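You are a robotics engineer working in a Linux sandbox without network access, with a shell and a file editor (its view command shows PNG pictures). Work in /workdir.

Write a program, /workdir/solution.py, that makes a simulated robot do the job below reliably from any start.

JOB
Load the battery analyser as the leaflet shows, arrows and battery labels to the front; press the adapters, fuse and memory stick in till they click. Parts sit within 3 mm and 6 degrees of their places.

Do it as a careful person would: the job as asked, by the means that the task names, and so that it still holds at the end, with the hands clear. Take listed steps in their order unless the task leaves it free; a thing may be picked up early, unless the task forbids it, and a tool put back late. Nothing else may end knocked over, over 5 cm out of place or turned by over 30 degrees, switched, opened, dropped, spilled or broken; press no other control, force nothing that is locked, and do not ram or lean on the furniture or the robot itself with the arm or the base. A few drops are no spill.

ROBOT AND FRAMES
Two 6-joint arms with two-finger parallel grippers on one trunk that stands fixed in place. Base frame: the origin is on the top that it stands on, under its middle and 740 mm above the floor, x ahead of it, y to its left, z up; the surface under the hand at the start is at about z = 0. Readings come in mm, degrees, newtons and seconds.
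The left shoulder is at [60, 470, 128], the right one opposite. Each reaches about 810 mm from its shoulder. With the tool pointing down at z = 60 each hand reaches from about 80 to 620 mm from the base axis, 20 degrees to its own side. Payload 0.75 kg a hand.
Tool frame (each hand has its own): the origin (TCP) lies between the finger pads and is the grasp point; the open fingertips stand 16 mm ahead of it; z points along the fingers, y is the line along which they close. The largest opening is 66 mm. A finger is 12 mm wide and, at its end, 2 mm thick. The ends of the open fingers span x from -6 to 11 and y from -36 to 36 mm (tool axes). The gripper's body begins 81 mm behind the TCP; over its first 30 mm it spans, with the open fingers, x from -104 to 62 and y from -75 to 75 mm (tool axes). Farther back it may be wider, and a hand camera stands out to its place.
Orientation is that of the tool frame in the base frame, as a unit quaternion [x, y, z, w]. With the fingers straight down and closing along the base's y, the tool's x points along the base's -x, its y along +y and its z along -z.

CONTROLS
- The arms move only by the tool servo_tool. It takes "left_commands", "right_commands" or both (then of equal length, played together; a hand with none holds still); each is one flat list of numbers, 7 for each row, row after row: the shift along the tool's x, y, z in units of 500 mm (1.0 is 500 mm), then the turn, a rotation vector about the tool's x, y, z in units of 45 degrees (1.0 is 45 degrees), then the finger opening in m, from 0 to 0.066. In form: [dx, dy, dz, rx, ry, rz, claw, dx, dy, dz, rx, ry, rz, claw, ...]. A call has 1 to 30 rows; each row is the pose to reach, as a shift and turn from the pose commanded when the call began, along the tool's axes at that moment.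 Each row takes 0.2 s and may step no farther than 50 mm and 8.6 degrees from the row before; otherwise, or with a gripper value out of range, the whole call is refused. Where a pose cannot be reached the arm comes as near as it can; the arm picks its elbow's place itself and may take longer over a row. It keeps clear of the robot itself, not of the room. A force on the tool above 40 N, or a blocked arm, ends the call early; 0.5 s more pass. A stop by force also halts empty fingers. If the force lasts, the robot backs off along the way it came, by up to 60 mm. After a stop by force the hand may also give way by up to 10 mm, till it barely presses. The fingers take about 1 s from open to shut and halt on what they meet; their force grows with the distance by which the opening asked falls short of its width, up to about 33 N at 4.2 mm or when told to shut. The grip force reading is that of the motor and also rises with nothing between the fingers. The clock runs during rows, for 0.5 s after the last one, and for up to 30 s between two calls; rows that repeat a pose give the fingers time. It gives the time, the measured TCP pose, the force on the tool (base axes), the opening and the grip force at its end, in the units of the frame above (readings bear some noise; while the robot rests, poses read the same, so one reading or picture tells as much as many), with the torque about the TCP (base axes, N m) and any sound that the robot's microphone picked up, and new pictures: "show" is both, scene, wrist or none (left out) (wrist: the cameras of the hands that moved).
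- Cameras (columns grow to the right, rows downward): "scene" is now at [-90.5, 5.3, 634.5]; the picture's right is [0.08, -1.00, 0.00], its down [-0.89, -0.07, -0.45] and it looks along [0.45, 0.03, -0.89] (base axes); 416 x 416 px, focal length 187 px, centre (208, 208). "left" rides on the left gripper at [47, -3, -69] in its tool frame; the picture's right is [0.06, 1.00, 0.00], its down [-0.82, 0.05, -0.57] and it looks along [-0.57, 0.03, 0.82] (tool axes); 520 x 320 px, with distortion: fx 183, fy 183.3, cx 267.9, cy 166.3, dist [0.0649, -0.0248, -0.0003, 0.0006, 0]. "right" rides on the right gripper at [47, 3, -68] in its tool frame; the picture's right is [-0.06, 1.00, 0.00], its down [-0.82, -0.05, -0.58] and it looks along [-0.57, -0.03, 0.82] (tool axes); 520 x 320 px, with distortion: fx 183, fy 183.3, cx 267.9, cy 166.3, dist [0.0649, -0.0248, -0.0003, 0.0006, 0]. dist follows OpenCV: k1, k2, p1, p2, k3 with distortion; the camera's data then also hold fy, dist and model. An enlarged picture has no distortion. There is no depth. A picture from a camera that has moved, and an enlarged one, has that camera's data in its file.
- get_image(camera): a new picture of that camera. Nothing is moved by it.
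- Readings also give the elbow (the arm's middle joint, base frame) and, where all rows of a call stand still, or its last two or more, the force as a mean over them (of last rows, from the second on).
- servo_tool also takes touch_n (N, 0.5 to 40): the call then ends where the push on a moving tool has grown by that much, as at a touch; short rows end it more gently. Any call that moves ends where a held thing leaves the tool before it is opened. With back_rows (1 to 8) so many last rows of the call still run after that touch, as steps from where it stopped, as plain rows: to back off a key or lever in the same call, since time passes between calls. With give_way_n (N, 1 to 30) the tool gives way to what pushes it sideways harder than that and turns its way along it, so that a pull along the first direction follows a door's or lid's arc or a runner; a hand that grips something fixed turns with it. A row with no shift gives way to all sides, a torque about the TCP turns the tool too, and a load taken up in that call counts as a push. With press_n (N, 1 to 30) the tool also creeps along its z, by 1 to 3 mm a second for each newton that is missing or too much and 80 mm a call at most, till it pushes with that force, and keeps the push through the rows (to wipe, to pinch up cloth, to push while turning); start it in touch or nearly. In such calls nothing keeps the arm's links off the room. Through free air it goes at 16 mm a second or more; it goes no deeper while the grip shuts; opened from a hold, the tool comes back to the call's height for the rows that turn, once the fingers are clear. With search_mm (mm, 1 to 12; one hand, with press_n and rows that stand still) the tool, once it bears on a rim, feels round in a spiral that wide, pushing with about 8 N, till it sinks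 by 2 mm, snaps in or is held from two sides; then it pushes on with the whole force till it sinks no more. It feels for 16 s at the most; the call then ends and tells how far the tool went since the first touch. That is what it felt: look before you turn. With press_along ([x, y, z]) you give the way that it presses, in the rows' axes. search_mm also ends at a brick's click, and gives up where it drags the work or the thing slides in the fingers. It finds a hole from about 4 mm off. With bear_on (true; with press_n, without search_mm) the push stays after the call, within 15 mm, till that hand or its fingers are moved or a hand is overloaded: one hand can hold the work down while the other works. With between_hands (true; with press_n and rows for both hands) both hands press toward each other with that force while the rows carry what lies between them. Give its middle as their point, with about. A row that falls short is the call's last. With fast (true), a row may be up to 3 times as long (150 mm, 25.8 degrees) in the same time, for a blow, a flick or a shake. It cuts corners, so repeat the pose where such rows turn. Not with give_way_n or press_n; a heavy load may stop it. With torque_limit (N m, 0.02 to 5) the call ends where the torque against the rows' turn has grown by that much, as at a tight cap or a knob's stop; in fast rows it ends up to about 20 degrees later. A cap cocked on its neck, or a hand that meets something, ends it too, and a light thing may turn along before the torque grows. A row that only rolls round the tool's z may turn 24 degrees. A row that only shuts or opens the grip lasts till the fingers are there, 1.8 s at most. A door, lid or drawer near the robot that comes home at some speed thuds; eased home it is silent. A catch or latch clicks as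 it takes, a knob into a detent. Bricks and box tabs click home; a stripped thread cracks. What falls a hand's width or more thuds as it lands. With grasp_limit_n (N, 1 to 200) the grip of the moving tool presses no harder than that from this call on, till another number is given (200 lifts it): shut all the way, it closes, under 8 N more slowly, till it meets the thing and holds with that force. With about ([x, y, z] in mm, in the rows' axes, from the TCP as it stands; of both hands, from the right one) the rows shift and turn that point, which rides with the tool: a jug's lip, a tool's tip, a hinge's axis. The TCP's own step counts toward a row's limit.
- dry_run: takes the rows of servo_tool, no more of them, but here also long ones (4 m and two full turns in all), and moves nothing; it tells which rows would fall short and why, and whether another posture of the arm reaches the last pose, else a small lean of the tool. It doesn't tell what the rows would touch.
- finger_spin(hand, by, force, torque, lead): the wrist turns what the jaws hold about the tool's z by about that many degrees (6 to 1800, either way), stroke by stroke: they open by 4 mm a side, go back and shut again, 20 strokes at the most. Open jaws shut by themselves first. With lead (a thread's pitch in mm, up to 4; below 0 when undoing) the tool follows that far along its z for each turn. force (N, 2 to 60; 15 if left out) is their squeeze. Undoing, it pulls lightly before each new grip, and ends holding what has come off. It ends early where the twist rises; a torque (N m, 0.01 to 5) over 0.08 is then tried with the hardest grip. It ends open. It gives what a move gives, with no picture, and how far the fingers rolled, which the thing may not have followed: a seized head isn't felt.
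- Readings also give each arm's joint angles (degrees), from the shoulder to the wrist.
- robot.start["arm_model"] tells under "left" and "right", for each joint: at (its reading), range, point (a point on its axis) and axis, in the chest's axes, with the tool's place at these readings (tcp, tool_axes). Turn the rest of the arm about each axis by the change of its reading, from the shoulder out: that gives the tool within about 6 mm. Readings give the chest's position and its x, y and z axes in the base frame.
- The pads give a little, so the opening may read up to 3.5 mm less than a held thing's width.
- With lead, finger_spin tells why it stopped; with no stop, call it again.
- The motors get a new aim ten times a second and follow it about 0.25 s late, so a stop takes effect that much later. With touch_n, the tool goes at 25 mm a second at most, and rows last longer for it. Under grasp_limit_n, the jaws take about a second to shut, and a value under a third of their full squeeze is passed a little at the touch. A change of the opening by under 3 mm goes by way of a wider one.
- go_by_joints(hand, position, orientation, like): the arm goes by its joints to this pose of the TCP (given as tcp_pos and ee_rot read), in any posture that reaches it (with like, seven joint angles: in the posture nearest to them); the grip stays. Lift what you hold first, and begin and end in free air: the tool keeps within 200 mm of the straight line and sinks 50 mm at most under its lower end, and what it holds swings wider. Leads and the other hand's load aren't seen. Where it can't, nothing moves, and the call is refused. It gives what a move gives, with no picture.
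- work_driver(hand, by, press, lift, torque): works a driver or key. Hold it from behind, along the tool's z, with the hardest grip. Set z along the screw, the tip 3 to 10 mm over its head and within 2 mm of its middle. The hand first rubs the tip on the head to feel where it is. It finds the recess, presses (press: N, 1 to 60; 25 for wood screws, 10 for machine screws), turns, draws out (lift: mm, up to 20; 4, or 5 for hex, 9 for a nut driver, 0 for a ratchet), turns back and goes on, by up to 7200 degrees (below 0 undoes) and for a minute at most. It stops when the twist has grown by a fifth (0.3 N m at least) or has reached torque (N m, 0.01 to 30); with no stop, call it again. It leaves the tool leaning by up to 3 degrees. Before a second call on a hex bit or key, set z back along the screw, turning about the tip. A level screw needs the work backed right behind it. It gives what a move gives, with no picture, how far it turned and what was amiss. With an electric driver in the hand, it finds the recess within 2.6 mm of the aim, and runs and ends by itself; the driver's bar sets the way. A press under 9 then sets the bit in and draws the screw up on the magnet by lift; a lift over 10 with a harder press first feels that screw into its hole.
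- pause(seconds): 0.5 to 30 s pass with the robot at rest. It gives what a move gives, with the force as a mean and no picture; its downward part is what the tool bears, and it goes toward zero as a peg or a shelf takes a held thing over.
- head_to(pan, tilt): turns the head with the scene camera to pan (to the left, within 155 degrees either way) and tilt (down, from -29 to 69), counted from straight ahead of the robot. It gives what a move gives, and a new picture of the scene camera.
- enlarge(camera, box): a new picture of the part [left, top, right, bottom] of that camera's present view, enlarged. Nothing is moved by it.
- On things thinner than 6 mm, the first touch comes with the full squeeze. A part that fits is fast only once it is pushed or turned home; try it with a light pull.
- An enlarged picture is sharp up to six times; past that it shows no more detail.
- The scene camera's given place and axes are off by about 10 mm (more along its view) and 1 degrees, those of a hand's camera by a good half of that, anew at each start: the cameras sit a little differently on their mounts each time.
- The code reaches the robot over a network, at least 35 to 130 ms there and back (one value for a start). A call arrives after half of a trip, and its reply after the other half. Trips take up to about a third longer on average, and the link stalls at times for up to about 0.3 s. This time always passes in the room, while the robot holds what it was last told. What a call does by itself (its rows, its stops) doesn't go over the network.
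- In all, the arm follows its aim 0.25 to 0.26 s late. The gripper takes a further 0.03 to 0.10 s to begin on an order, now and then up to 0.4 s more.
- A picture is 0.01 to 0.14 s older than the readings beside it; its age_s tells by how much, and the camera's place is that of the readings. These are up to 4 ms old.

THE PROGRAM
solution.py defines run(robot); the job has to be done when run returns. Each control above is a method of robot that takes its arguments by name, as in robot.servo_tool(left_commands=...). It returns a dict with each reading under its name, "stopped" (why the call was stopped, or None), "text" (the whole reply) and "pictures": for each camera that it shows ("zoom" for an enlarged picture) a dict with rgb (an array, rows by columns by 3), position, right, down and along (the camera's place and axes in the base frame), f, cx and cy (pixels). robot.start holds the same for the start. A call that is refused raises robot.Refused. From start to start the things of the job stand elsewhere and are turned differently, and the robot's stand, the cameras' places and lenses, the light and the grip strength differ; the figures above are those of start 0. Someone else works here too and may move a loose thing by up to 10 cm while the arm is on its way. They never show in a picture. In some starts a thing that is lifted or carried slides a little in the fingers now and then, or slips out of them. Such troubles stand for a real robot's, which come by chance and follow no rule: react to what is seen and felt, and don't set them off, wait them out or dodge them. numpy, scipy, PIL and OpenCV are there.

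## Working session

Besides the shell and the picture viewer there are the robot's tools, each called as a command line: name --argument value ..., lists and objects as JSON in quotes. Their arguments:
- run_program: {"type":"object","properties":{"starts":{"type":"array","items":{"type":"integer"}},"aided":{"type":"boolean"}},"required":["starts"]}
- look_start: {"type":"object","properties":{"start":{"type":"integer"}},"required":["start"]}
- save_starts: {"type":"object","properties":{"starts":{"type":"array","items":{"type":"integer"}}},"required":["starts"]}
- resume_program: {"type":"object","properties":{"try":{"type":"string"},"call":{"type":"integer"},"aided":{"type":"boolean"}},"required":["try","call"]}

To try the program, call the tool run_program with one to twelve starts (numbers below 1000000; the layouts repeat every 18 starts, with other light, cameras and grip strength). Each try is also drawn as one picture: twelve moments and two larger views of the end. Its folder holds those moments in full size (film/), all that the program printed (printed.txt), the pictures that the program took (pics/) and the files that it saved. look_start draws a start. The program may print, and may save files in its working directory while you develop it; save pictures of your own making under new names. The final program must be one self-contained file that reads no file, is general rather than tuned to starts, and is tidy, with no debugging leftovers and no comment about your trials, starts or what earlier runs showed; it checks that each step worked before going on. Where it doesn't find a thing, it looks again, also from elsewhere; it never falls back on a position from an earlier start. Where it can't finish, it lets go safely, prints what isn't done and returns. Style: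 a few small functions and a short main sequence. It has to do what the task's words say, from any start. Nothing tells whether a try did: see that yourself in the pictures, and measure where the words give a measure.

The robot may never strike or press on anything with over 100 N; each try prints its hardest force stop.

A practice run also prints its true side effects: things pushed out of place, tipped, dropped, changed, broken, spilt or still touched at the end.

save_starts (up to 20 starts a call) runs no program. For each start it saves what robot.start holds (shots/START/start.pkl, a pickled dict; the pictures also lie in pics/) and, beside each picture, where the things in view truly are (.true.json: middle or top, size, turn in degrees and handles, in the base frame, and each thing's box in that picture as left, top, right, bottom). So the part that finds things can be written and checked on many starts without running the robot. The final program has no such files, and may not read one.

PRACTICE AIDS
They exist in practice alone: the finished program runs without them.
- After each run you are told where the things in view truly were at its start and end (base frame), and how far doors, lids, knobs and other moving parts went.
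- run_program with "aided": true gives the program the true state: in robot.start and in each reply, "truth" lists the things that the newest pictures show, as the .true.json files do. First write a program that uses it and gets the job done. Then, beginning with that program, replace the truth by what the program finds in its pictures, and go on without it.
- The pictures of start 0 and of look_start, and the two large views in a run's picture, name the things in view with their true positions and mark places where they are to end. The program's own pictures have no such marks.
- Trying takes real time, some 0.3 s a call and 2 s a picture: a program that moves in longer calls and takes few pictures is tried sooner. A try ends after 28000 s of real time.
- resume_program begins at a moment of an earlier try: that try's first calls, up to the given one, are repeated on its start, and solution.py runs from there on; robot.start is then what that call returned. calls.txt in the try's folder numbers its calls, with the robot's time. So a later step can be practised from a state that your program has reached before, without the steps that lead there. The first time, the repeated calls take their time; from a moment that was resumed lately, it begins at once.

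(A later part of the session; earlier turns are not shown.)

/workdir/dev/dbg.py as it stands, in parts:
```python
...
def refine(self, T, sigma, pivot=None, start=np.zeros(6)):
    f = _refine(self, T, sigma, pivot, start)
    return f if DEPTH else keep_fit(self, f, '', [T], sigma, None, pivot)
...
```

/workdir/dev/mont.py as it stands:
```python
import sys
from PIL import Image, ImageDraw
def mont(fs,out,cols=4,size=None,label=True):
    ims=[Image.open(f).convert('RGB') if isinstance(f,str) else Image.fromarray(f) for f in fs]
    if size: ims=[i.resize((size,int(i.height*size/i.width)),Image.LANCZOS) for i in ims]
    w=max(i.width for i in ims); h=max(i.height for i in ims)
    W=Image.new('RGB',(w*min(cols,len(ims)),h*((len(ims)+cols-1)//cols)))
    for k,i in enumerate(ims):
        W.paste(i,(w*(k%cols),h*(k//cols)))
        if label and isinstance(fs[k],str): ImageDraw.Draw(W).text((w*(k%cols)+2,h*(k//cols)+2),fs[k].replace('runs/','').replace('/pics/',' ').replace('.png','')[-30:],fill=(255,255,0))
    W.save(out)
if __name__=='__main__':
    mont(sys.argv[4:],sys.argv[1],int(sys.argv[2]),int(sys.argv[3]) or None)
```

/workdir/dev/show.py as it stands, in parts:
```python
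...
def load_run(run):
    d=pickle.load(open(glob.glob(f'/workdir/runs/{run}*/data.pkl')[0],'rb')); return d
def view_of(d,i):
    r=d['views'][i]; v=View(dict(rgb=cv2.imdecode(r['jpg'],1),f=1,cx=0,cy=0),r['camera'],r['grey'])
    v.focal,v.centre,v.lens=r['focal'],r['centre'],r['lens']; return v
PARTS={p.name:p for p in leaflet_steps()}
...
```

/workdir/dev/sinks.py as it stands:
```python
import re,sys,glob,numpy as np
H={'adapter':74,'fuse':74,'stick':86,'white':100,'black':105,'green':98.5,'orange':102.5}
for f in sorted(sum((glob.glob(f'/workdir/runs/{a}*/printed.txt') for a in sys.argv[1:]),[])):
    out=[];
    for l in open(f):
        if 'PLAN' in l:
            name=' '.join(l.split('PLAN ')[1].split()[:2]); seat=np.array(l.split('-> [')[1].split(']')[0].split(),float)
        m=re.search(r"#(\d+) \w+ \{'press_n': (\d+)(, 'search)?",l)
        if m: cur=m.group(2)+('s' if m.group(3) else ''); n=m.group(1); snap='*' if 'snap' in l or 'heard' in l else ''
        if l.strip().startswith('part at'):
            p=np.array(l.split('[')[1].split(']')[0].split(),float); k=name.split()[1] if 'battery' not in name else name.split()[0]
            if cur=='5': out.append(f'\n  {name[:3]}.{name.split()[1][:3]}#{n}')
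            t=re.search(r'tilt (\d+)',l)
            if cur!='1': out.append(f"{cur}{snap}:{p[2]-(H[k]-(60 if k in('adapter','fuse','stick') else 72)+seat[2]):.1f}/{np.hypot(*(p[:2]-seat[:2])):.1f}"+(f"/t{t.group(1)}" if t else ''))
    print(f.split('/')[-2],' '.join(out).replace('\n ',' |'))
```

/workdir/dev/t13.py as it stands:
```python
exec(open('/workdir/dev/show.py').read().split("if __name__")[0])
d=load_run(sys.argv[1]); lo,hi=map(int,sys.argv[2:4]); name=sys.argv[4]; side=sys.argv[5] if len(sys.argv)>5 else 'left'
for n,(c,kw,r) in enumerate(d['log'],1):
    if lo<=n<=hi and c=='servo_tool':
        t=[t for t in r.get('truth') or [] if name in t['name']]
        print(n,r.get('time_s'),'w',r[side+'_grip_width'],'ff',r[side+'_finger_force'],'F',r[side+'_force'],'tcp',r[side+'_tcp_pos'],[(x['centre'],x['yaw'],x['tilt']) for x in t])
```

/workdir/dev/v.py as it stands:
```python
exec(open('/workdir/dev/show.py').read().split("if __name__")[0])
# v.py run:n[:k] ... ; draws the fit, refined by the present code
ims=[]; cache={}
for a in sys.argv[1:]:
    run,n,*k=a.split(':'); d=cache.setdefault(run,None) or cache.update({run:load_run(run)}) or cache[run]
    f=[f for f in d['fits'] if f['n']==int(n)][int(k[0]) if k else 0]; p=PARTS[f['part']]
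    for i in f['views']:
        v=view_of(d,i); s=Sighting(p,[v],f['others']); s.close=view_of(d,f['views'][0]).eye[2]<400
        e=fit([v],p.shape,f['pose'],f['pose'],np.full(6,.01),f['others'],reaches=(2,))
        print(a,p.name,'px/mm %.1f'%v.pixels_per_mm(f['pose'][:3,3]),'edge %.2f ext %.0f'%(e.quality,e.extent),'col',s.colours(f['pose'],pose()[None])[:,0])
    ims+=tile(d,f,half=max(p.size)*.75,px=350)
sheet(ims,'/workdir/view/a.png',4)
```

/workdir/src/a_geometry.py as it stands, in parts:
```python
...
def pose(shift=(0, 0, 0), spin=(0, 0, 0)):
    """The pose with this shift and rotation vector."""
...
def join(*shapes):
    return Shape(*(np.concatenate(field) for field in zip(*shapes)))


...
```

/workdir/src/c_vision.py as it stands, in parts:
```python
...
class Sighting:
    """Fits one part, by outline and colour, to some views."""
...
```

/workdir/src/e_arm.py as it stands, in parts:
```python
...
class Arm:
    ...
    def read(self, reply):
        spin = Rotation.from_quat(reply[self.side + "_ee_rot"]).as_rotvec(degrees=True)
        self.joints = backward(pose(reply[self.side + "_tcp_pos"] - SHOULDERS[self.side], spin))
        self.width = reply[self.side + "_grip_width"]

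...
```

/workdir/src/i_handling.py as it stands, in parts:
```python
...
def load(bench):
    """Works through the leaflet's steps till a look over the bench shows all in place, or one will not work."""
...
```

```bash
cd /workdir; sed -i "s#d=pickle.load(open(glob.glob(f'/workdir/runs/{run}\*/data.pkl')\[0\],'rb'))#d=pickle.load(open(sorted(glob.glob(f'/workdir/runs/{run}*/data.pkl'),key=len)[0],'rb'))#" dev/show.py; python3 dev/t13.py 023_start1 376 436 "battery analyser" right | cut -c1-200 | head -70;  python3 dev/v.py 023_start1:358 023_start1:370 023_start1:378 023_start1:406
```

```text
379 574.6 w 7.7 ff 33.1 F [-1.9, -2.6, 8.3] tcp [314.0, -35.4, 89.3] [([267.0, 51.0, 40.0], -90.0, 0)]
380 577.2 w 7.7 ff 32.3 F [-2.8, -7.3, 23.2] tcp [314.1, -35.6, 85.3] [([267.0, 51.0, 40.0], -90.0, 0)]
381 594.0 w 7.7 ff 33.1 F [14.5, 1.9, 9.5] tcp [312.2, -36.3, 85.6] [([267.0, 52.0, 40.0], -90.0, 0)]
382 596.7 w 7.7 ff 33.0 F [9.5, -7.9, 28.4] tcp [312.1, -36.4, 85.4] [([267.0, 52.0, 40.0], -90.0, 0)]
383 598.3 w 7.7 ff 32.6 F [11.9, -2.6, 0.9] tcp [311.9, -36.1, 85.7] [([267.0, 52.0, 40.0], -90.0, 0)]
384 600.8 w 7.7 ff 33.0 F [-0.2, 1.4, -7.6] tcp [270.6, -18.6, 114.3] [([261.0, 50.0, 40.0], -92.0, 0)]
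385 603.4 w 7.7 ff 33.1 F [8.9, 14.7, -0.1] tcp [313.5, -36.9, 121.1] [([261.0, 50.0, 40.0], -92.0, 0)]
386 604.6 w 7.7 ff 33.4 F [-8.5, -12.4, -3.3] tcp [312.9, -36.0, 119.7] [([261.0, 50.0, 40.0], -92.0, 0)]
387 605.8 w 7.7 ff 33.2 F [0.5, 1.2, 5.0] tcp [315.4, -35.2, 112.9] [([261.0, 50.0, 40.0], -92.0, 0)]
388 607.5 w 7.7 ff 32.9 F [1.7, 1.6, 5.3] tcp [314.2, -35.3, 113.6] [([261.0, 50.0, 40.0], -92.0, 0)]
393 610.6 w 7.7 ff 32.7 F [10.2, 14.5, 0.2] tcp [304.9, -41.4, 95.9] [([261.0, 50.0, 40.0], -92.0, 0)]
394 612.2 w 7.7 ff 33.1 F [-0.1, 0.1, 2.8] tcp [303.8, -39.4, 101.4] [([261.0, 50.0, 40.0], -92.0, 0)]
395 613.9 w 7.7 ff 33.0 F [0.7, 1.2, 4.9] tcp [303.2, -41.0, 101.6] [([261.0, 50.0, 40.0], -92.0, 0)]
396 615.5 w 7.7 ff 32.9 F [-0.4, -0.1, 4.5] tcp [304.3, -41.2, 98.1] [([261.0, 50.0, 40.0], -92.0, 0)]
401 618.4 w 7.7 ff 32.9 F [1.9, 1.0, 4.5] tcp [304.7, -39.0, 98.9] [([261.0, 50.0, 40.0], -92.0, 0)]
402 620.0 w 7.7 ff 32.8 F [1.0, 1.9, 3.0] tcp [304.5, -39.4, 98.8] [([261.0, 50.0, 40.0], -92.0, 0)]
407 624.3 w 7.7 ff 33.0 F [1.0, -0.5, 7.5] tcp [303.9, -39.0, 88.8] [([261.0, 50.0, 40.0], -92.0, 0)]
408 627.0 w 7.7 ff 33.1 F [-3.7, -7.8, 22.8] tcp [304.1, -39.1, 85.4] [([261.0, 50.0, 40.0], -92.0, 0)]
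409 643.8 w 7.7 ff 32.8 F [-1.0, -16.3, 12.7] tcp [303.1, -39.2, 85.6] [([261.0, 50.0, 40.0], -92.0, 0)]
410 646.4 w 7.7 ff 33.1 F [0.5, -15.6, 29.9] tcp [303.2, -39.1, 85.4] [([261.0, 50.0, 40.0], -92.0, 0)]
411 648.0 w 8.1 ff 33.1 F [3.0, -8.3, 3.1] tcp [303.1, -38.8, 85.6] [([261.0, 50.0, 40.0], -92.0, 0)]
412 650.5 w 8.1 ff 33.5 F [0.8, 1.5, -6.7] tcp [277.9, -25.3, 117.3] [([260.0, 50.0, 40.0], -93.0, 0)]
413 652.6 w 8.1 ff 32.6 F [8.3, 14.1, 0.2] tcp [305.6, -39.0, 121.1] [([260.0, 50.0, 40.0], -93.0, 0)]
414 658.5 w 8.1 ff 33.2 F [-7.7, -14.2, -4.7] tcp [305.0, -29.2, 143.0] [([260.0, 50.0, 40.0], -93.0, 0)]
415 661.5 w 8.1 ff 33.2 F [-4.2, -8.4, 0.1] tcp [305.1, -25.4, 117.0] [([260.0, 50.0, 40.0], -93.0, 0)]
416 662.8 w 8.1 ff 32.9 F [-9.5, -15.2, -3.2] tcp [312.7, -26.5, 110.2] [([260.0, 50.0, 40.0], -93.0, 0)]
417 664.4 w 8.1 ff 32.5 F [-0.3, 0.7, 4.7] tcp [311.9, -23.9, 111.8] [([260.0, 50.0, 40.0], -93.0, 0)]
422 667.5 w 8.1 ff 33.2 F [-6.5, -10.9, -1.3] tcp [312.4, -26.8, 92.5] [([260.0, 50.0, 40.0], -93.0, 0)]
423 669.1 w 8.1 ff 32.6 F [-1.3, -3.0, 2.3] tcp [313.0, -24.8, 98.1] [([260.0, 50.0, 40.0], -93.0, 0)]
424 670.8 w 8.1 ff 32.9 F [1.0, 2.3, 5.0] tcp [313.0, -24.1, 97.7] [([260.0, 50.0, 40.0], -93.0, 0)]
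425 672.5 w 8.1 ff 33.0 F [0.7, -0.7, 3.7] tcp [312.5, -26.5, 95.9] [([260.0, 50.0, 40.0], -93.0, 0)]
426 674.1 w 8.1 ff 33.2 F [1.3, 2.1, 4.8] tcp [312.4, -25.1, 96.9] [([260.0, 50.0, 40.0], -93.0, 0)]
431 678.6 w 8.1 ff 33.2 F [-0.3, -1.2, 7.3] tcp [312.6, -25.0, 83.4] [([260.0, 50.0, 40.0], -93.0, 0)]
432 681.2 w 7.9 ff 32.8 F [0.1, 2.1, 24.1] tcp [313.2, -24.3, 83.4] [([260.0, 50.0, 40.0], -93.0, 0)]
433 698.0 w 7.5 ff 33.0 F [9.5, 16.7, 11.9] tcp [312.3, -25.2, 83.6] [([260.0, 50.0, 40.0], -93.0, 0)]
434 700.6 w 7.5 ff 33.1 F [0.1, 0.3, 30.0] tcp [312.2, -25.6, 83.4] [([260.0, 50.0, 40.0], -93.0, 0)]
435 702.3 w 7.5 ff 33.1 F [-3.4, -8.3, 4.0] tcp [311.6, -27.3, 83.8] [([260.0, 50.0, 40.0], -93.0, 0)]
436 704.8 w 7.5 ff 33.1 F [0.5, -0.4, -5.8] tcp [308.2, -26.0, 113.4] [([260.0, 50.0, 40.0], -93.0, 0)]
023_start1:358 blade fuse px/mm 2.6 edge 0.74 ext 39 col [0.85 0.02]
023_start1:370 blade fuse px/mm 3.1 edge 0.69 ext 25 col [0.77 0.01]
023_start1:370 blade fuse px/mm 1.6 edge 0.17 ext 26 col [0.64 0.05]
023_start1:378 blade fuse px/mm 3.3 edge 0.91 ext 26 col [0.74 0.  ]
023_start1:378 blade fuse px/mm 1.5 edge 0.58 ext 19 col [0.72 0.04]
023_start1:406 blade fuse px/mm 3.3 edge 0.91 ext 26 col [0.74 0.  ]
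023_start1:406 blade fuse px/mm 1.5 edge 0.05 ext 21 col [0.44 0.07]
```

View /workdir/view/a.png

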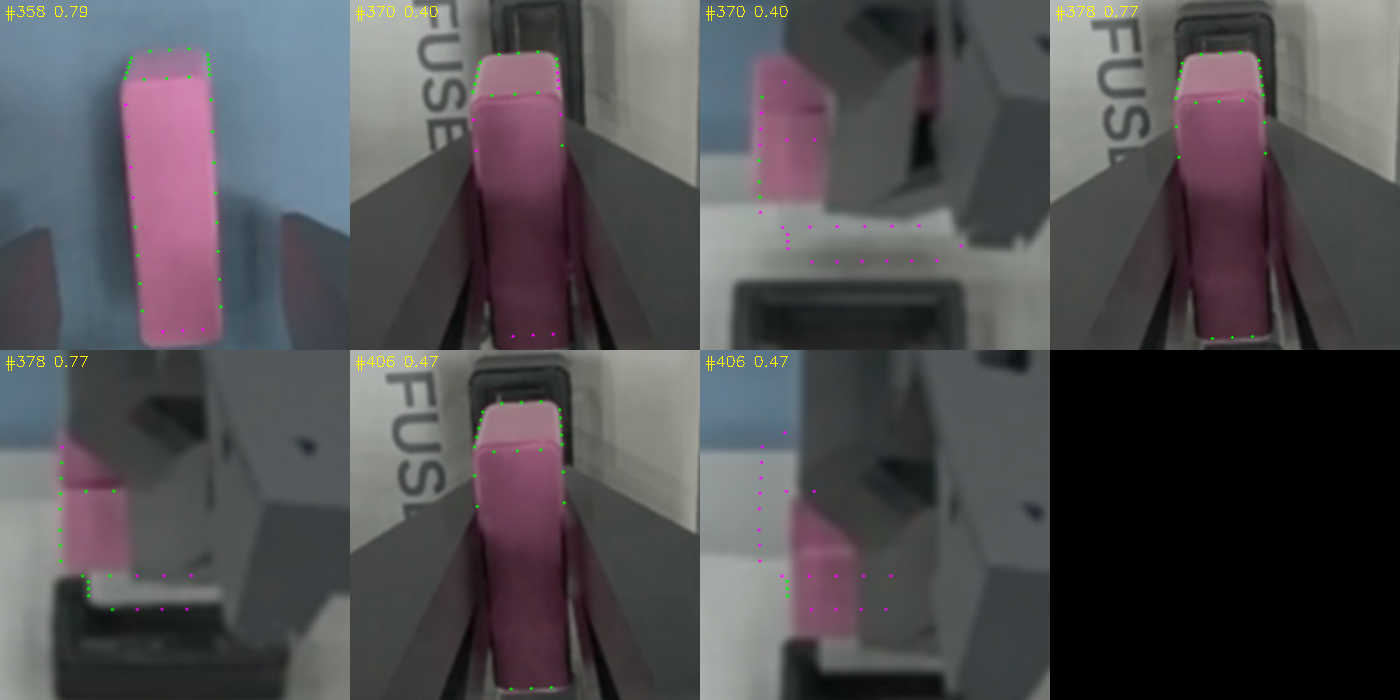

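```bash
cd /workdir; cat > dev/t26.py <<'EOF'
exec(open('/workdir/dev/show.py').read().split("if __name__")[0])
# where the pinch sits in the part's frame at the last in-hand fit before each press
for run in sys.argv[1:]:
  for r in sorted(glob.glob(f'/workdir/runs/{run}*')):
    d=pickle.load(open(r+'/data.pkl','rb')); out=[]
    presses=[p[0] for p in d['plays'] if p[5].get('press_n')==5]
    for n in presses:
        fs=[f for f in d['fits'] if f['n']==n-1 and f['pivot'] is not None]
        if not fs: continue
        f=max(fs,key=lambda f:f['quality']); p=PARTS[f['part']]
        g=inv(f['pose'])@f['pivot']; h=p.size[2]-min(10,.29*p.size[2]+1.5)
        out.append(f"{f['part'][:3]}.{f['part'].split()[1][:1]} {g[2,3]-h:+.1f}")
    print(r[-11:],' '.join(out))
EOF
python3 dev/t26.py 023 022 021 020; python3 dev/sinks.py 01 02 | grep -o "[a-z.]*#[0-9]* [^|]*20s[^|]*" | head -40
```

```text
/023_start0 blu.a +0.5 red.a +0.3 yel.a -0.9 gre.a -0.4 whi.b +0.8 bla.b +0.7 gre.b -0.0 ora.b -2.5 bla.f +0.5 mem.s -0.4
/023_start1 blu.a +0.4 red.a -0.2 yel.a -0.2 gre.a -0.7 whi.b +0.6 bla.b +0.3 gre.b -1.4 ora.b -0.2 bla.f -5.7 bla.f -5.6 bla.f -5.9 bla.f -5.9 bla.f -5.6 bla.f -5.3 bla.f -9.2 bla.f -1.3 bla.f -1.6 bla.f -1.7 bla.f -4.2 bla.f -7.9 bla.f -9.8 bla.f -13.5 bla.f -11.4
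023_start13 blu.a +2.8 red.a -0.4 yel.a +1.6 gre.a -0.3 whi.b +3.3 bla.b +0.8 gre.b -0.6 ora.b +0.4 bla.f +2.5 mem.s +0.1
023_start14 blu.a -0.5 red.a -0.7 yel.a -2.5 gre.a -0.7 whi.b -0.5 bla.b -0.5 gre.b +0.5 ora.b +0.0 bla.f +0.3 mem.s +0.8
023_start17 blu.a -0.6 red.a +4.9 yel.a +0.3 gre.a -1.0 whi.b +2.0 bla.b -0.1 gre.b +0.6 ora.b +3.8 bla.f +3.0 mem.s +1.4
/023_start2 blu.a +0.6 red.a -1.1 yel.a +0.1 gre.a -1.5 whi.b +0.7 bla.b +0.2 gre.b +1.3 ora.b +1.2 bla.f -4.3 mem.s +0.0
022_start15 blu.a -0.5 red.a +0.4 yel.a +0.5 gre.a -0.1 whi.b -0.0 bla.b -1.3 gre.b +0.6 ora.b -0.1 bla.f -0.2 mem.s +2.1
/021_start4 blu.a -1.6 red.a +5.2 yel.a +4.0 gre.a +0.6 gre.a +0.7 whi.b -0.9 bla.b +0.9 gre.b -0.7 ora.b -2.6 bla.f -1.4 bla.f +5.1 mem.s +1.3
/020_start1 
020_start13 
020_start14 
020_start15 
020_start17 
/020_start4 
bla.fus#584 5:13.0/0.2/t9 9s:8.3/9.1/t9 20:8.0/9.7/t7 20s:5.4/8.3/t0 27:6.4/10.9/t1  
bla.fus#624 5:6.5/0.5/t7 20:2.1/3.0/t17 20s*:-1.1/0.8/t9 2:75.4/16.5/t86 2:29.7/17.7/t86 2:22.6/18.8/t87
mem.sti#606 5:9.0/1.3/t4 20:8.9/3.3/t4 20s*:-3.5/1.3/t1
gre.ada#189 5:6.0/1.4/t5 20:3.1/2.4/t10 20s:1.8/1.7/t10 27:-3.1/3.6/t10  
bla.fus#379 5:4.2/0.6/t3 20:0.1/0.5/t2 20s:0.5/1.3/t3 27:0.3/1.4/t3  
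bla.fus#407 5:4.0/0.9/t2 20:0.5/0.9/t2 20s:0.8/1.5/t1 27:0.6/1.6/t1  
bla.fus#431 5:1.1/0.5/t2 20:0.9/1.7/t3 20s:1.1/0.5/t4 27:0.7/0.3/t5  
bla.fus#452 5:1.1/1.2/t3 20:0.8/1.8/t4 20s:0.9/0.5/t4 27:0.6/0.5/t5  
bla.fus#481 5:4.8/0.4/t2 20:0.8/0.8/t1 20s:0.6/1.6/t2 27:0.5/1.7/t2  
bla.fus#502 5:-1.0/1.2/t2 20:-2.0/4.5/t1 20s:-1.9/1.2/t1 27:-5.0/7.7/t1  
bla.fus#558 5:-0.3/1.9/t2 20:-1.1/7.7/t1 20s:-1.0/9.3/t1 27:-1.6/20.4/t1  
bla.fus#577 5:-0.8/2.6/t0 20:-1.2/8.6/t1 20s:-1.3/11.3/t0 27:-1.9/22.1/t1  
bla.fus#640 5:0.6/1.5/t1 20:0.0/5.1/t1 20s:0.3/1.7/t1 27:-6.3/7.2/t6  
bla.fus#670 5:-0.8/1.8/t1 20:-1.2/5.5/t2 20s:-1.1/2.6/t1 27:-2.8/7.0/t4  
bla.fus#689 5:-0.9/2.5/t1 20:-1.4/6.3/t1 20s:-1.1/9.6/t1 27:-4.2/18.6/t7  
bla.fus#752 5:0.7/2.0/t2 20:0.3/5.1/t3 20s:0.6/7.7/t2 27:0.9/14.1/t4  
```

```bash
cd /workdir; cat dev/lib.py | head -30; cat > dev/t27.py <<'EOF'
exec(open('/workdir/dev/show.py').read().split("if __name__")[0])
import re
# does a looser prior at the last look before a grasp predict the grip better?
rows=[]
for run in sys.argv[1:]:
  for r in sorted(glob.glob(f'/workdir/runs/{run}*')):
    d=pickle.load(open(r+'/data.pkl','rb'))
    ns=sorted({f['n'] for f in d['fits']}); by={n:[f for f in d['fits'] if f['n']==n] for n in ns}
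    txt=open(r+'/printed.txt').read()
    ev=[(int(m[1]),m[2],m[3]) for m in re.finditer(r'#(\d+) (look_at|in_hand) [^\[]*\[([^\]]*)\]',txt)]
    for k in range(1,len(ev)-1):
        if ev[k][1]=='look_at' and ev[k+1][1]=='in_hand' and ev[k-1][1]=='look_at':
            n=ev[k][0]; f=by[n][0]; p=PARTS[f['part']]
            tw=np.array(ev[k][2].split(),float); T=pose(tw[:3],tw[3:])@inv(p.middle)
            j=k+1
            while j+1<len(ev) and ev[j+1][1]=='in_hand' and j<k+2: j+=1
            g0=by[ev[k+1][0]][0]; planned=inv(g0['pivot'])@g0['guesses'][0]
            tw=np.array(ev[j][2].split(),float); meas=inv(by[ev[j][0]][0]['pivot'])@pose(tw[:3],tw[3:])@inv(p.middle)
            err=(meas@p.middle-planned@p.middle)[:3,3]      # where the part's middle proved to be, in the tool's axes
            R=(T@inv(planned))[:3,:3]
            s=Sighting(p,[view_of(d,i) for i in f['views']],f['others']); out=[]
            for sig in ([4,4,4,1,1,4],[6,6,8,1.5,1.5,4]):
                a=s.refine(T,np.array(sig,float)); a=s.refine(a.pose,np.array(sig,float))
                out.append((R.T@((a.pose@p.middle-T@p.middle)[:3,3]))[2])
            rows.append((p.name,err[2],*out))
            if abs(err[2])>2.4 or abs(out[0])>2.4: print(r[-11:],n,p.name,'at',T[:3,3].round(),'err',err.round(1),'refit',np.round(out,1),'q %.2f %.2f'%(f['quality'],a.quality))
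for kind in ('adapter','battery','fuse','stick'):
    a=np.array([r[1:] for r in rows if kind in r[0]]); print(kind,len(a),'mean',a.mean(0).round(1),'rms',np.sqrt((a[:,0]**2).mean()).round(2),np.sqrt(((a[:,:1]-a[:,1:])**2).mean(0)).round(2).tolist())
EOF
python3 dev/t27.py 023 022 021 018
```

```text
import glob,sys,pickle,time,json,os
sys.path.insert(0,'/workdir/dev')
from mont import mont
for _f in sorted(glob.glob('/workdir/src/[a-y]_*.py')): exec(compile(open(_f).read(),_f,'exec'))
np.set_printoptions(precision=2,suppress=True,linewidth=200)
def draw(view,shape,others=NOTHING,scale=2,img=None,col=(0,255,0),gamma=.7):
    if img is None: img=cv2.resize((255*(view.image/255.)**gamma).astype('uint8'),None,fx=scale,fy=scale,interpolation=cv2.INTER_CUBIC)
    line=outline(view,shape,others)
    if len(line.points)>0:
        off,tr,_,_=match(view,line,pose(),3)
        for p,o,w in zip(view.project(line.points),off,tr/line.weight):
            cv2.circle(img,tuple(np.round(((p+.5)*scale-.5)*16).astype(int)),14,col if abs(o)<1 and w>.3 else (255,0,255),-1,cv2.LINE_AA,4)
    return img
def crop(img,view,P,half,scale):
    u,v=(view.project(np.array(P,float))*scale).astype(int); h=int(half*view.pixels_per_mm(np.array(P,float))*scale)
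    pad=np.pad(img,((h+2000,h+2000),(h+2000,h+2000),(0,0))) if not(h<u<img.shape[1]-h and h<v<img.shape[0]-h) else None
    if pad is None: return img[v-h:v+h,u-h:u+h]
    u=int(np.clip(u,-2000,img.shape[1]+1999)); v=int(np.clip(v,-2000,img.shape[0]+1999))
    return pad[v+2000:v+2000+2*h,u+2000:u+2000+2*h].copy()
/023_start0 479 orange battery at [ -75. -235.    7.] err [-0.1  0.1 -2.5] refit [0.4 0.5] q 1.06 1.06
/023_start1 358 blade fuse at [ 157. -394.    2.] err [ 0.9 -0.1 -5.4] refit [-4.3 -4.9] q 0.79 0.93
/023_start1 539 blade fuse at [  75. -320.    7.] err [ 0.9  0.1 -1.7] refit [2.4 3.3] q 0.92 0.94
/023_start1 613 blade fuse at [  75. -320.    7.] err [ 0.3 -0.  -2.8] refit [0.6 0.6] q 0.95 0.92
023_start13 50 blue adapter at [-130.  159.   10.] err [ 1.2 -0.   2.8] refit [-0.  0.] q 1.03 1.02
023_start13 189 white battery at [   0. -235.    8.] err [-1.3  0.   3.1] refit [2.9 3.2] q 0.78 0.94
023_start13 229 black battery at [ -75. -320.    8.] err [-0.6  0.2  0.6] refit [2.9 2.9] q 0.88 0.84
023_start14 130 yellow adapter at [-273.   65.   -1.] err [ 0.5 -0.  -2.5] refit [0. 0.] q 0.92 0.92
023_start17 84 red adapter at [-23. 292.   8.] err [ 0.5 -0.1  4.8] refit [0. 0.] q 1.00 0.99
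023_start17 342 orange battery at [ -75. -235.    7.] err [1.1 0.2 3.7] refit [1.  1.9] q 0.98 1.00
/023_start2 550 blade fuse at [-212.  -71.   -3.] err [ 2.   0.2 -4. ] refit [-0.8 -3.9] q 0.87 0.90
/021_start4 92 red adapter at [ -2. 384.   9.] err [-0.7 -0.   5.2] refit [0. 0.] q 0.77 0.77
/021_start4 129 yellow adapter at [-65. 263.   8.] err [ 2.8 -0.1  3.8] refit [0. 0.] q 0.96 0.96
/021_start4 561 blade fuse at [  75. -321.    8.] err [-0.2 -0.1  4.5] refit [-0.4 -0.5] q 0.89 0.87
018_start14 676 orange battery at [ -28. -143.  111.] err [ 3.4 -0.7 18.3] refit [0.1 0. ] q 0.83 0.82
018_start16 197 grey adapter at [130. 302.   5.] err [ 1.1 -0.   2.8] refit [0. 0.] q 0.80 0.80
018_start17 46 blue adapter at [ 73. 209.  11.] err [2.8 0.  7. ] refit [-0.1 -0.1] q 0.89 0.86
018_start17 192 white battery at [  -0. -235.    8.] err [1.5 0.1 3.2] refit [0.5 1.1] q 0.89 0.90
018_start17 514 blade fuse at [-188. -177.   15.] err [3.5 0.1 4. ] refit [2.7 4.8] q 0.40 0.56
/018_start2 164 blue adapter at [-171.  407.    2.] err [-1.7 -0.5  4.8] refit [0.2 0.2] q 0.82 0.81
/018_start4 254 black battery at [ -75. -320.    8.] err [-0.6  0.1 -1. ] refit [4.3 4.7] q 0.69 0.67
adapter 60 mean [ 0.3  0.  -0. ] rms 1.8 [1.79, 1.79]
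battery 55 mean [0.2 0.9 1.1] rms 2.76 [2.97, 3.05]
fuse 21 mean [-0.2  0.2  0.1] rms 2.29 [2.07, 2.03]
stick 10 mean [0.6 0.1 0.3] rms 0.82 [0.77, 0.92]
```

```bash
cd /workdir; cat > dev/t28.py <<'EOF'
exec(open('/workdir/dev/show.py').read().split("if __name__")[0])
# what follows each search: forces and TCP
for run in sys.argv[1:]:
  for r in sorted(glob.glob(f'/workdir/runs/{run}*')):
    d=pickle.load(open(r+'/data.pkl','rb')); L=[(n,kw,x) for n,(c,kw,x) in enumerate(d['log'],1) if c=='servo_tool']
    for i,(n,kw,x) in enumerate(L):
        if kw.get('search_mm') and kw['press_n']==9:
            s='left' if 'left_commands' in kw else 'right'; p0=np.array(L[i-1][2][s+'_tcp_pos'])
            print(r[-11:],n,'dt %.0f'%(x['time_s']-L[i-1][2]['time_s']),' | '.join(f"{k.get('press_n','-')} F{np.round(y[s+'_force']).astype(int).tolist()} d{np.round(y[s+'_tcp_pos']-p0).astype(int).tolist()}" for _,k,y in L[i:i+4]))
EOF
python3 dev/t28.py 023 022 021 018 | cut -c1-200
```

```text
/023_start0 423 dt 4 9 F[1, 2, 3] d[0, 2, -13] | 1 F[3, 6, 5] d[0, 2, -13] | - F[-5, -10, -2] d[0, 2, -13] | - F[2, 3, -5] d[0, -9, 20]
/023_start0 511 dt 5 9 F[0, 1, 3] d[-1, 0, -14] | 1 F[0, 0, 6] d[-1, 0, -14] | - F[2, 2, 2] d[-1, 0, -15] | - F[1, 1, -6] d[0, -9, 32]
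/023_start1 212 dt 5 9 F[-3, -4, 0] d[0, -1, -15] | 1 F[3, 6, 8] d[1, -1, -15] | - F[2, 6, 3] d[1, 0, -16] | - F[6, 18, -1] d[2, -29, 19]
/023_start1 259 dt 6 9 F[1, 4, 3] d[0, 0, -14] | 1 F[4, 9, 8] d[0, 0, -14] | - F[3, 10, 3] d[0, 1, -16] | - F[0, 4, -7] d[1, -11, 17]
/023_start1 305 dt 18 9 F[6, 12, 17] d[0, 0, -12] | 1 F[-4, -9, -3] d[-1, -1, -12] | - F[1, 2, 4] d[-1, -2, -13] | - F[-8, -18, -5] d[2, -4, 20]
/023_start1 791 dt 17 9 F[8, 8, 11] d[0, -1, 0] | 1 F[8, 7, 5] d[-1, -2, 0] | - F[4, 1, -6] d[-2, -8, 34] | - F[1, 1, 4] d[-288, 108, 7]
023_start17 222 dt 4 9 F[1, 3, 2] d[0, 1, -14] | 1 F[2, 4, 5] d[0, 1, -14] | - F[0, -2, 1] d[0, 1, -14] | - F[4, 14, -2] d[-3, -26, 24]
023_start17 361 dt 2 9 F[1, 1, 4] d[1, 0, -14] | 1 F[2, 2, 8] d[1, 0, -14] | - F[3, 4, 4] d[1, 1, -14] | - F[1, 1, -8] d[-1, -11, 30]
/023_start2 412 dt 5 9 F[-6, -6, -2] d[-1, 1, -14] | 1 F[1, 1, 5] d[-1, 1, -14] | - F[0, 0, 3] d[0, 1, -15] | - F[11, 17, -3] d[-3, -32, 15]
022_start15 87 dt 5 9 F[0, 1, 1] d[0, 0, -6] | 1 F[0, 0, 6] d[0, 0, -6] | - F[1, 0, 0] d[0, 0, -6] | - F[0, -2, -7] d[0, 0, 41]
/021_start4 472 dt 18 9 F[6, 0, 11] d[-4, -1, -10] | 1 F[6, 0, 3] d[-5, -1, -10] | - F[2, 5, 2] d[-4, -2, -10] | - F[0, 0, -7] d[-17, -15, 28]
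018_start14 231 dt 5 9 F[-6, -10, -2] d[-2, 0, -15] | 18 F[1, -2, 17] d[-1, 2, -16] | 1 F[-9, -14, 5] d[-2, 2, -15] | - F[-6, -11, 0] d[-3, 1, -26]
018_start14 584 dt 17 9 F[-4, -14, 10] d[6, -6, -4] | 20 F[-1, -6, 21] d[9, -1, -5] | 20 F[3, -8, 12] d[8, 3, -8] | 27 F[0, -6, 31] d[9, 6, -7]
018_start15 368 dt 17 9 F[2, 4, 16] d[-1, 8, -7] | 18 F[4, 12, 19] d[-1, 13, -14] | 1 F[-1, -1, 4] d[-1, 11, -13] | - F[-1, -1, 3] d[-2, 8, -18]
018_start17 218 dt 6 9 F[0, 0, 2] d[0, 2, -14] | 18 F[0, -2, 20] d[1, 4, -13] | 1 F[-3, -10, 5] d[0, 4, -13] | - F[1, 0, 1] d[1, 4, -13]
018_start17 320 dt 15 9 F[-2, -5, -1] d[-1, 4, -5] | 1 F[1, 1, 4] d[-1, 4, -5] | - F[0, 0, -6] d[-1, 4, 30] | - F[-4, -14, -6] d[-2, -2, 28]
018_start17 346 dt 13 9 F[0, -4, -2] d[-1, 5, -5] | 1 F[2, 3, 4] d[-1, 5, -5] | - F[0, 0, -6] d[-1, 4, 30] | - F[5, 15, 2] d[-3, -1, 28]
/018_start2 443 dt 4 9 F[-8, -10, -2] d[0, 2, -13] | 18 F[0, 0, 18] d[0, 5, -13] | 1 F[-4, -7, 7] d[0, 6, -13] | - F[-6, -8, 0] d[1, 4, -22]
/018_start4 346 dt 16 9 F[-2, -5, -2] d[0, 8, -8] | 18 F[2, 10, 22] d[-1, 14, -15] | 1 F[-3, -6, 2] d[-1, 13, -15] | - F[-1, -4, -2] d[-1, 13, -15]
```

```bash
cd /workdir; rm -rf /tmp/src_023; cp -r src /tmp/src_023; cat dev/ed.py; grep -n "ANALYSER\|LANDMARKS" src/*.py dev/*.py | cut -c1-170
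```

```text
def sub(p,a,b,n=1):
    p='/workdir/'+p if '/' in p else __import__('glob').glob(f'/workdir/src/{p}_*.py')[0]
    s=open(p).read(); assert s.count(a)>=1,(p,a); open(p,'w').write(s.replace(a,b) if n==0 else s.replace(a,b,n))
src/b_things.py:18:ANALYSER = join(
src/b_things.py:25:LANDMARKS = join(ANALYSER, box(0, 0, 240, 740, 0, BOARD_TOP, ANY, 1.8))
src/f_bench.py:30:        return np.concatenate([ANALYSER.solids, GROUND, self.furniture, self.things(but)])
src/f_bench.py:61:        view.balance(np.concatenate([ANALYSER.solids, screens]))
src/f_bench.py:63:        found = fit([view], LANDMARKS, pose(), pose(), [1.5, 1.5, 0.01, 0.01, 0.01, 0.3], screens, reaches=(3, 2, 2))
src/f_bench.py:71:        landmarks = join(LANDMARKS, *(moved(part.pose, part.shape) for part in self.parts[:len(BAYS)] if part.done))
src/f_bench.py:80:        view.balance(np.concatenate([ANALYSER.solids, self.screens()]))
src/f_bench.py:92:    found = search([wide], ANALYSER, middle, middle, sigma, NOTHING, shifts, 2.0)
src/f_bench.py:94:    found = fit(views, LANDMARKS, found.pose, found.pose, sigma, NOTHING)
src/f_bench.py:103:    leaflet = search([view], LEAFLET, stand, stand, [40, 50, 0.1, 0.1, 0.1, 5], ANALYSER.solids, shifts, 1.2)
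src/g_locate.py:46:    return Sighting(part, views, np.concatenate([ANALYSER.solids, bench.furniture[:1], bench.screens(but=part)]))
src/g_locate.py:75:    screens = np.concatenate([bench.furniture, bench.screens(but=part), NOTHING if before else ANALYSER.solids])
src/h_plan.py:90:    room = clearance(spots[:, None] + 20 * Z, np.concatenate([ANALYSER.solids, bench.furniture, bench.things(part)]))
dev/t18.py:14:        oth=np.concatenate([f['others'][len(ANALYSER.solids):],p.shape.solids@inv(held)])
dev/t18.py:15:        g=fit(vs[1:],ANALYSER,pose(),pose(held[:3,3]),[1.5,1.5,.1,.1,.1,.3],oth,reaches=(3,2,2))
dev/t2.py:16:    f=search(vs[1:2],ANALYSER,pose(),pose(),[30,30,30,2,2,2],NOTHING,np.pad(grid(span(40,3),span(40,3)),((0,0),(0,4))),2)
dev/t2.py:17:    f=fit(vs[1:],ANALYSER,f.pose,pose(),[30,30,30,2,2,2],NOTHING)
dev/t20.py:5:    im=draw(v,moved(T,p.shape),f['others'],scale=1.3); im=draw(v,ANALYSER,f['others'],scale=1.3,img=im,col=(0,255,255))
dev/t25.py:20:    s=open('/workdir/src/b_things.py').read(); g=dict(globals()); exec(s.replace('DARK, 2.6, standing=True)','DARK, 2.6, standing=True, crease=True)'),g); r
dev/t25.py:32:    fn=globals()[tag.split('+')[0].split('-')[0]]; model=join(ANALYSER,box(0,0,150,330,8,60,ANY,4.7),box(0,0,240,740,0,8,ANY,1.8)) if '+' in tag else ANALYS
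dev/t6.py:8:    D=load_survey(run); v=D['view']; b=B(D); v.balance(ANALYSER.solids)
dev/t6.py:14:        if p.holder and not p.reversible: f=Sighting(p,[v],np.concatenate([ANALYSER.solids,b.things()])).best([p.holder.pose],np.array([2,2,1,2,2,3]),np.zero
dev/t6.py:22:        if bad: ims.append(cv2.resize(crop(draw(v,moved(f.pose,p.shape),ANALYSER.solids,3),v,(f.pose@p.middle)[:3,3],45,3),(300,300)))
dev/t8.py:8:groups={'analyser':ANALYSER.solids,'ground':GROUND,'leaflet':b.furniture[:1],'things':b.things(p)}
dev/w.py:11:    return View(pic,cam),np.concatenate([f['others'][len(ANALYSER.solids):],p.shape.solids@inv(f['pose'])]),f
dev/w.py:16:    ims.append(draw(v,ANALYSER,o,scale=2.5))
```

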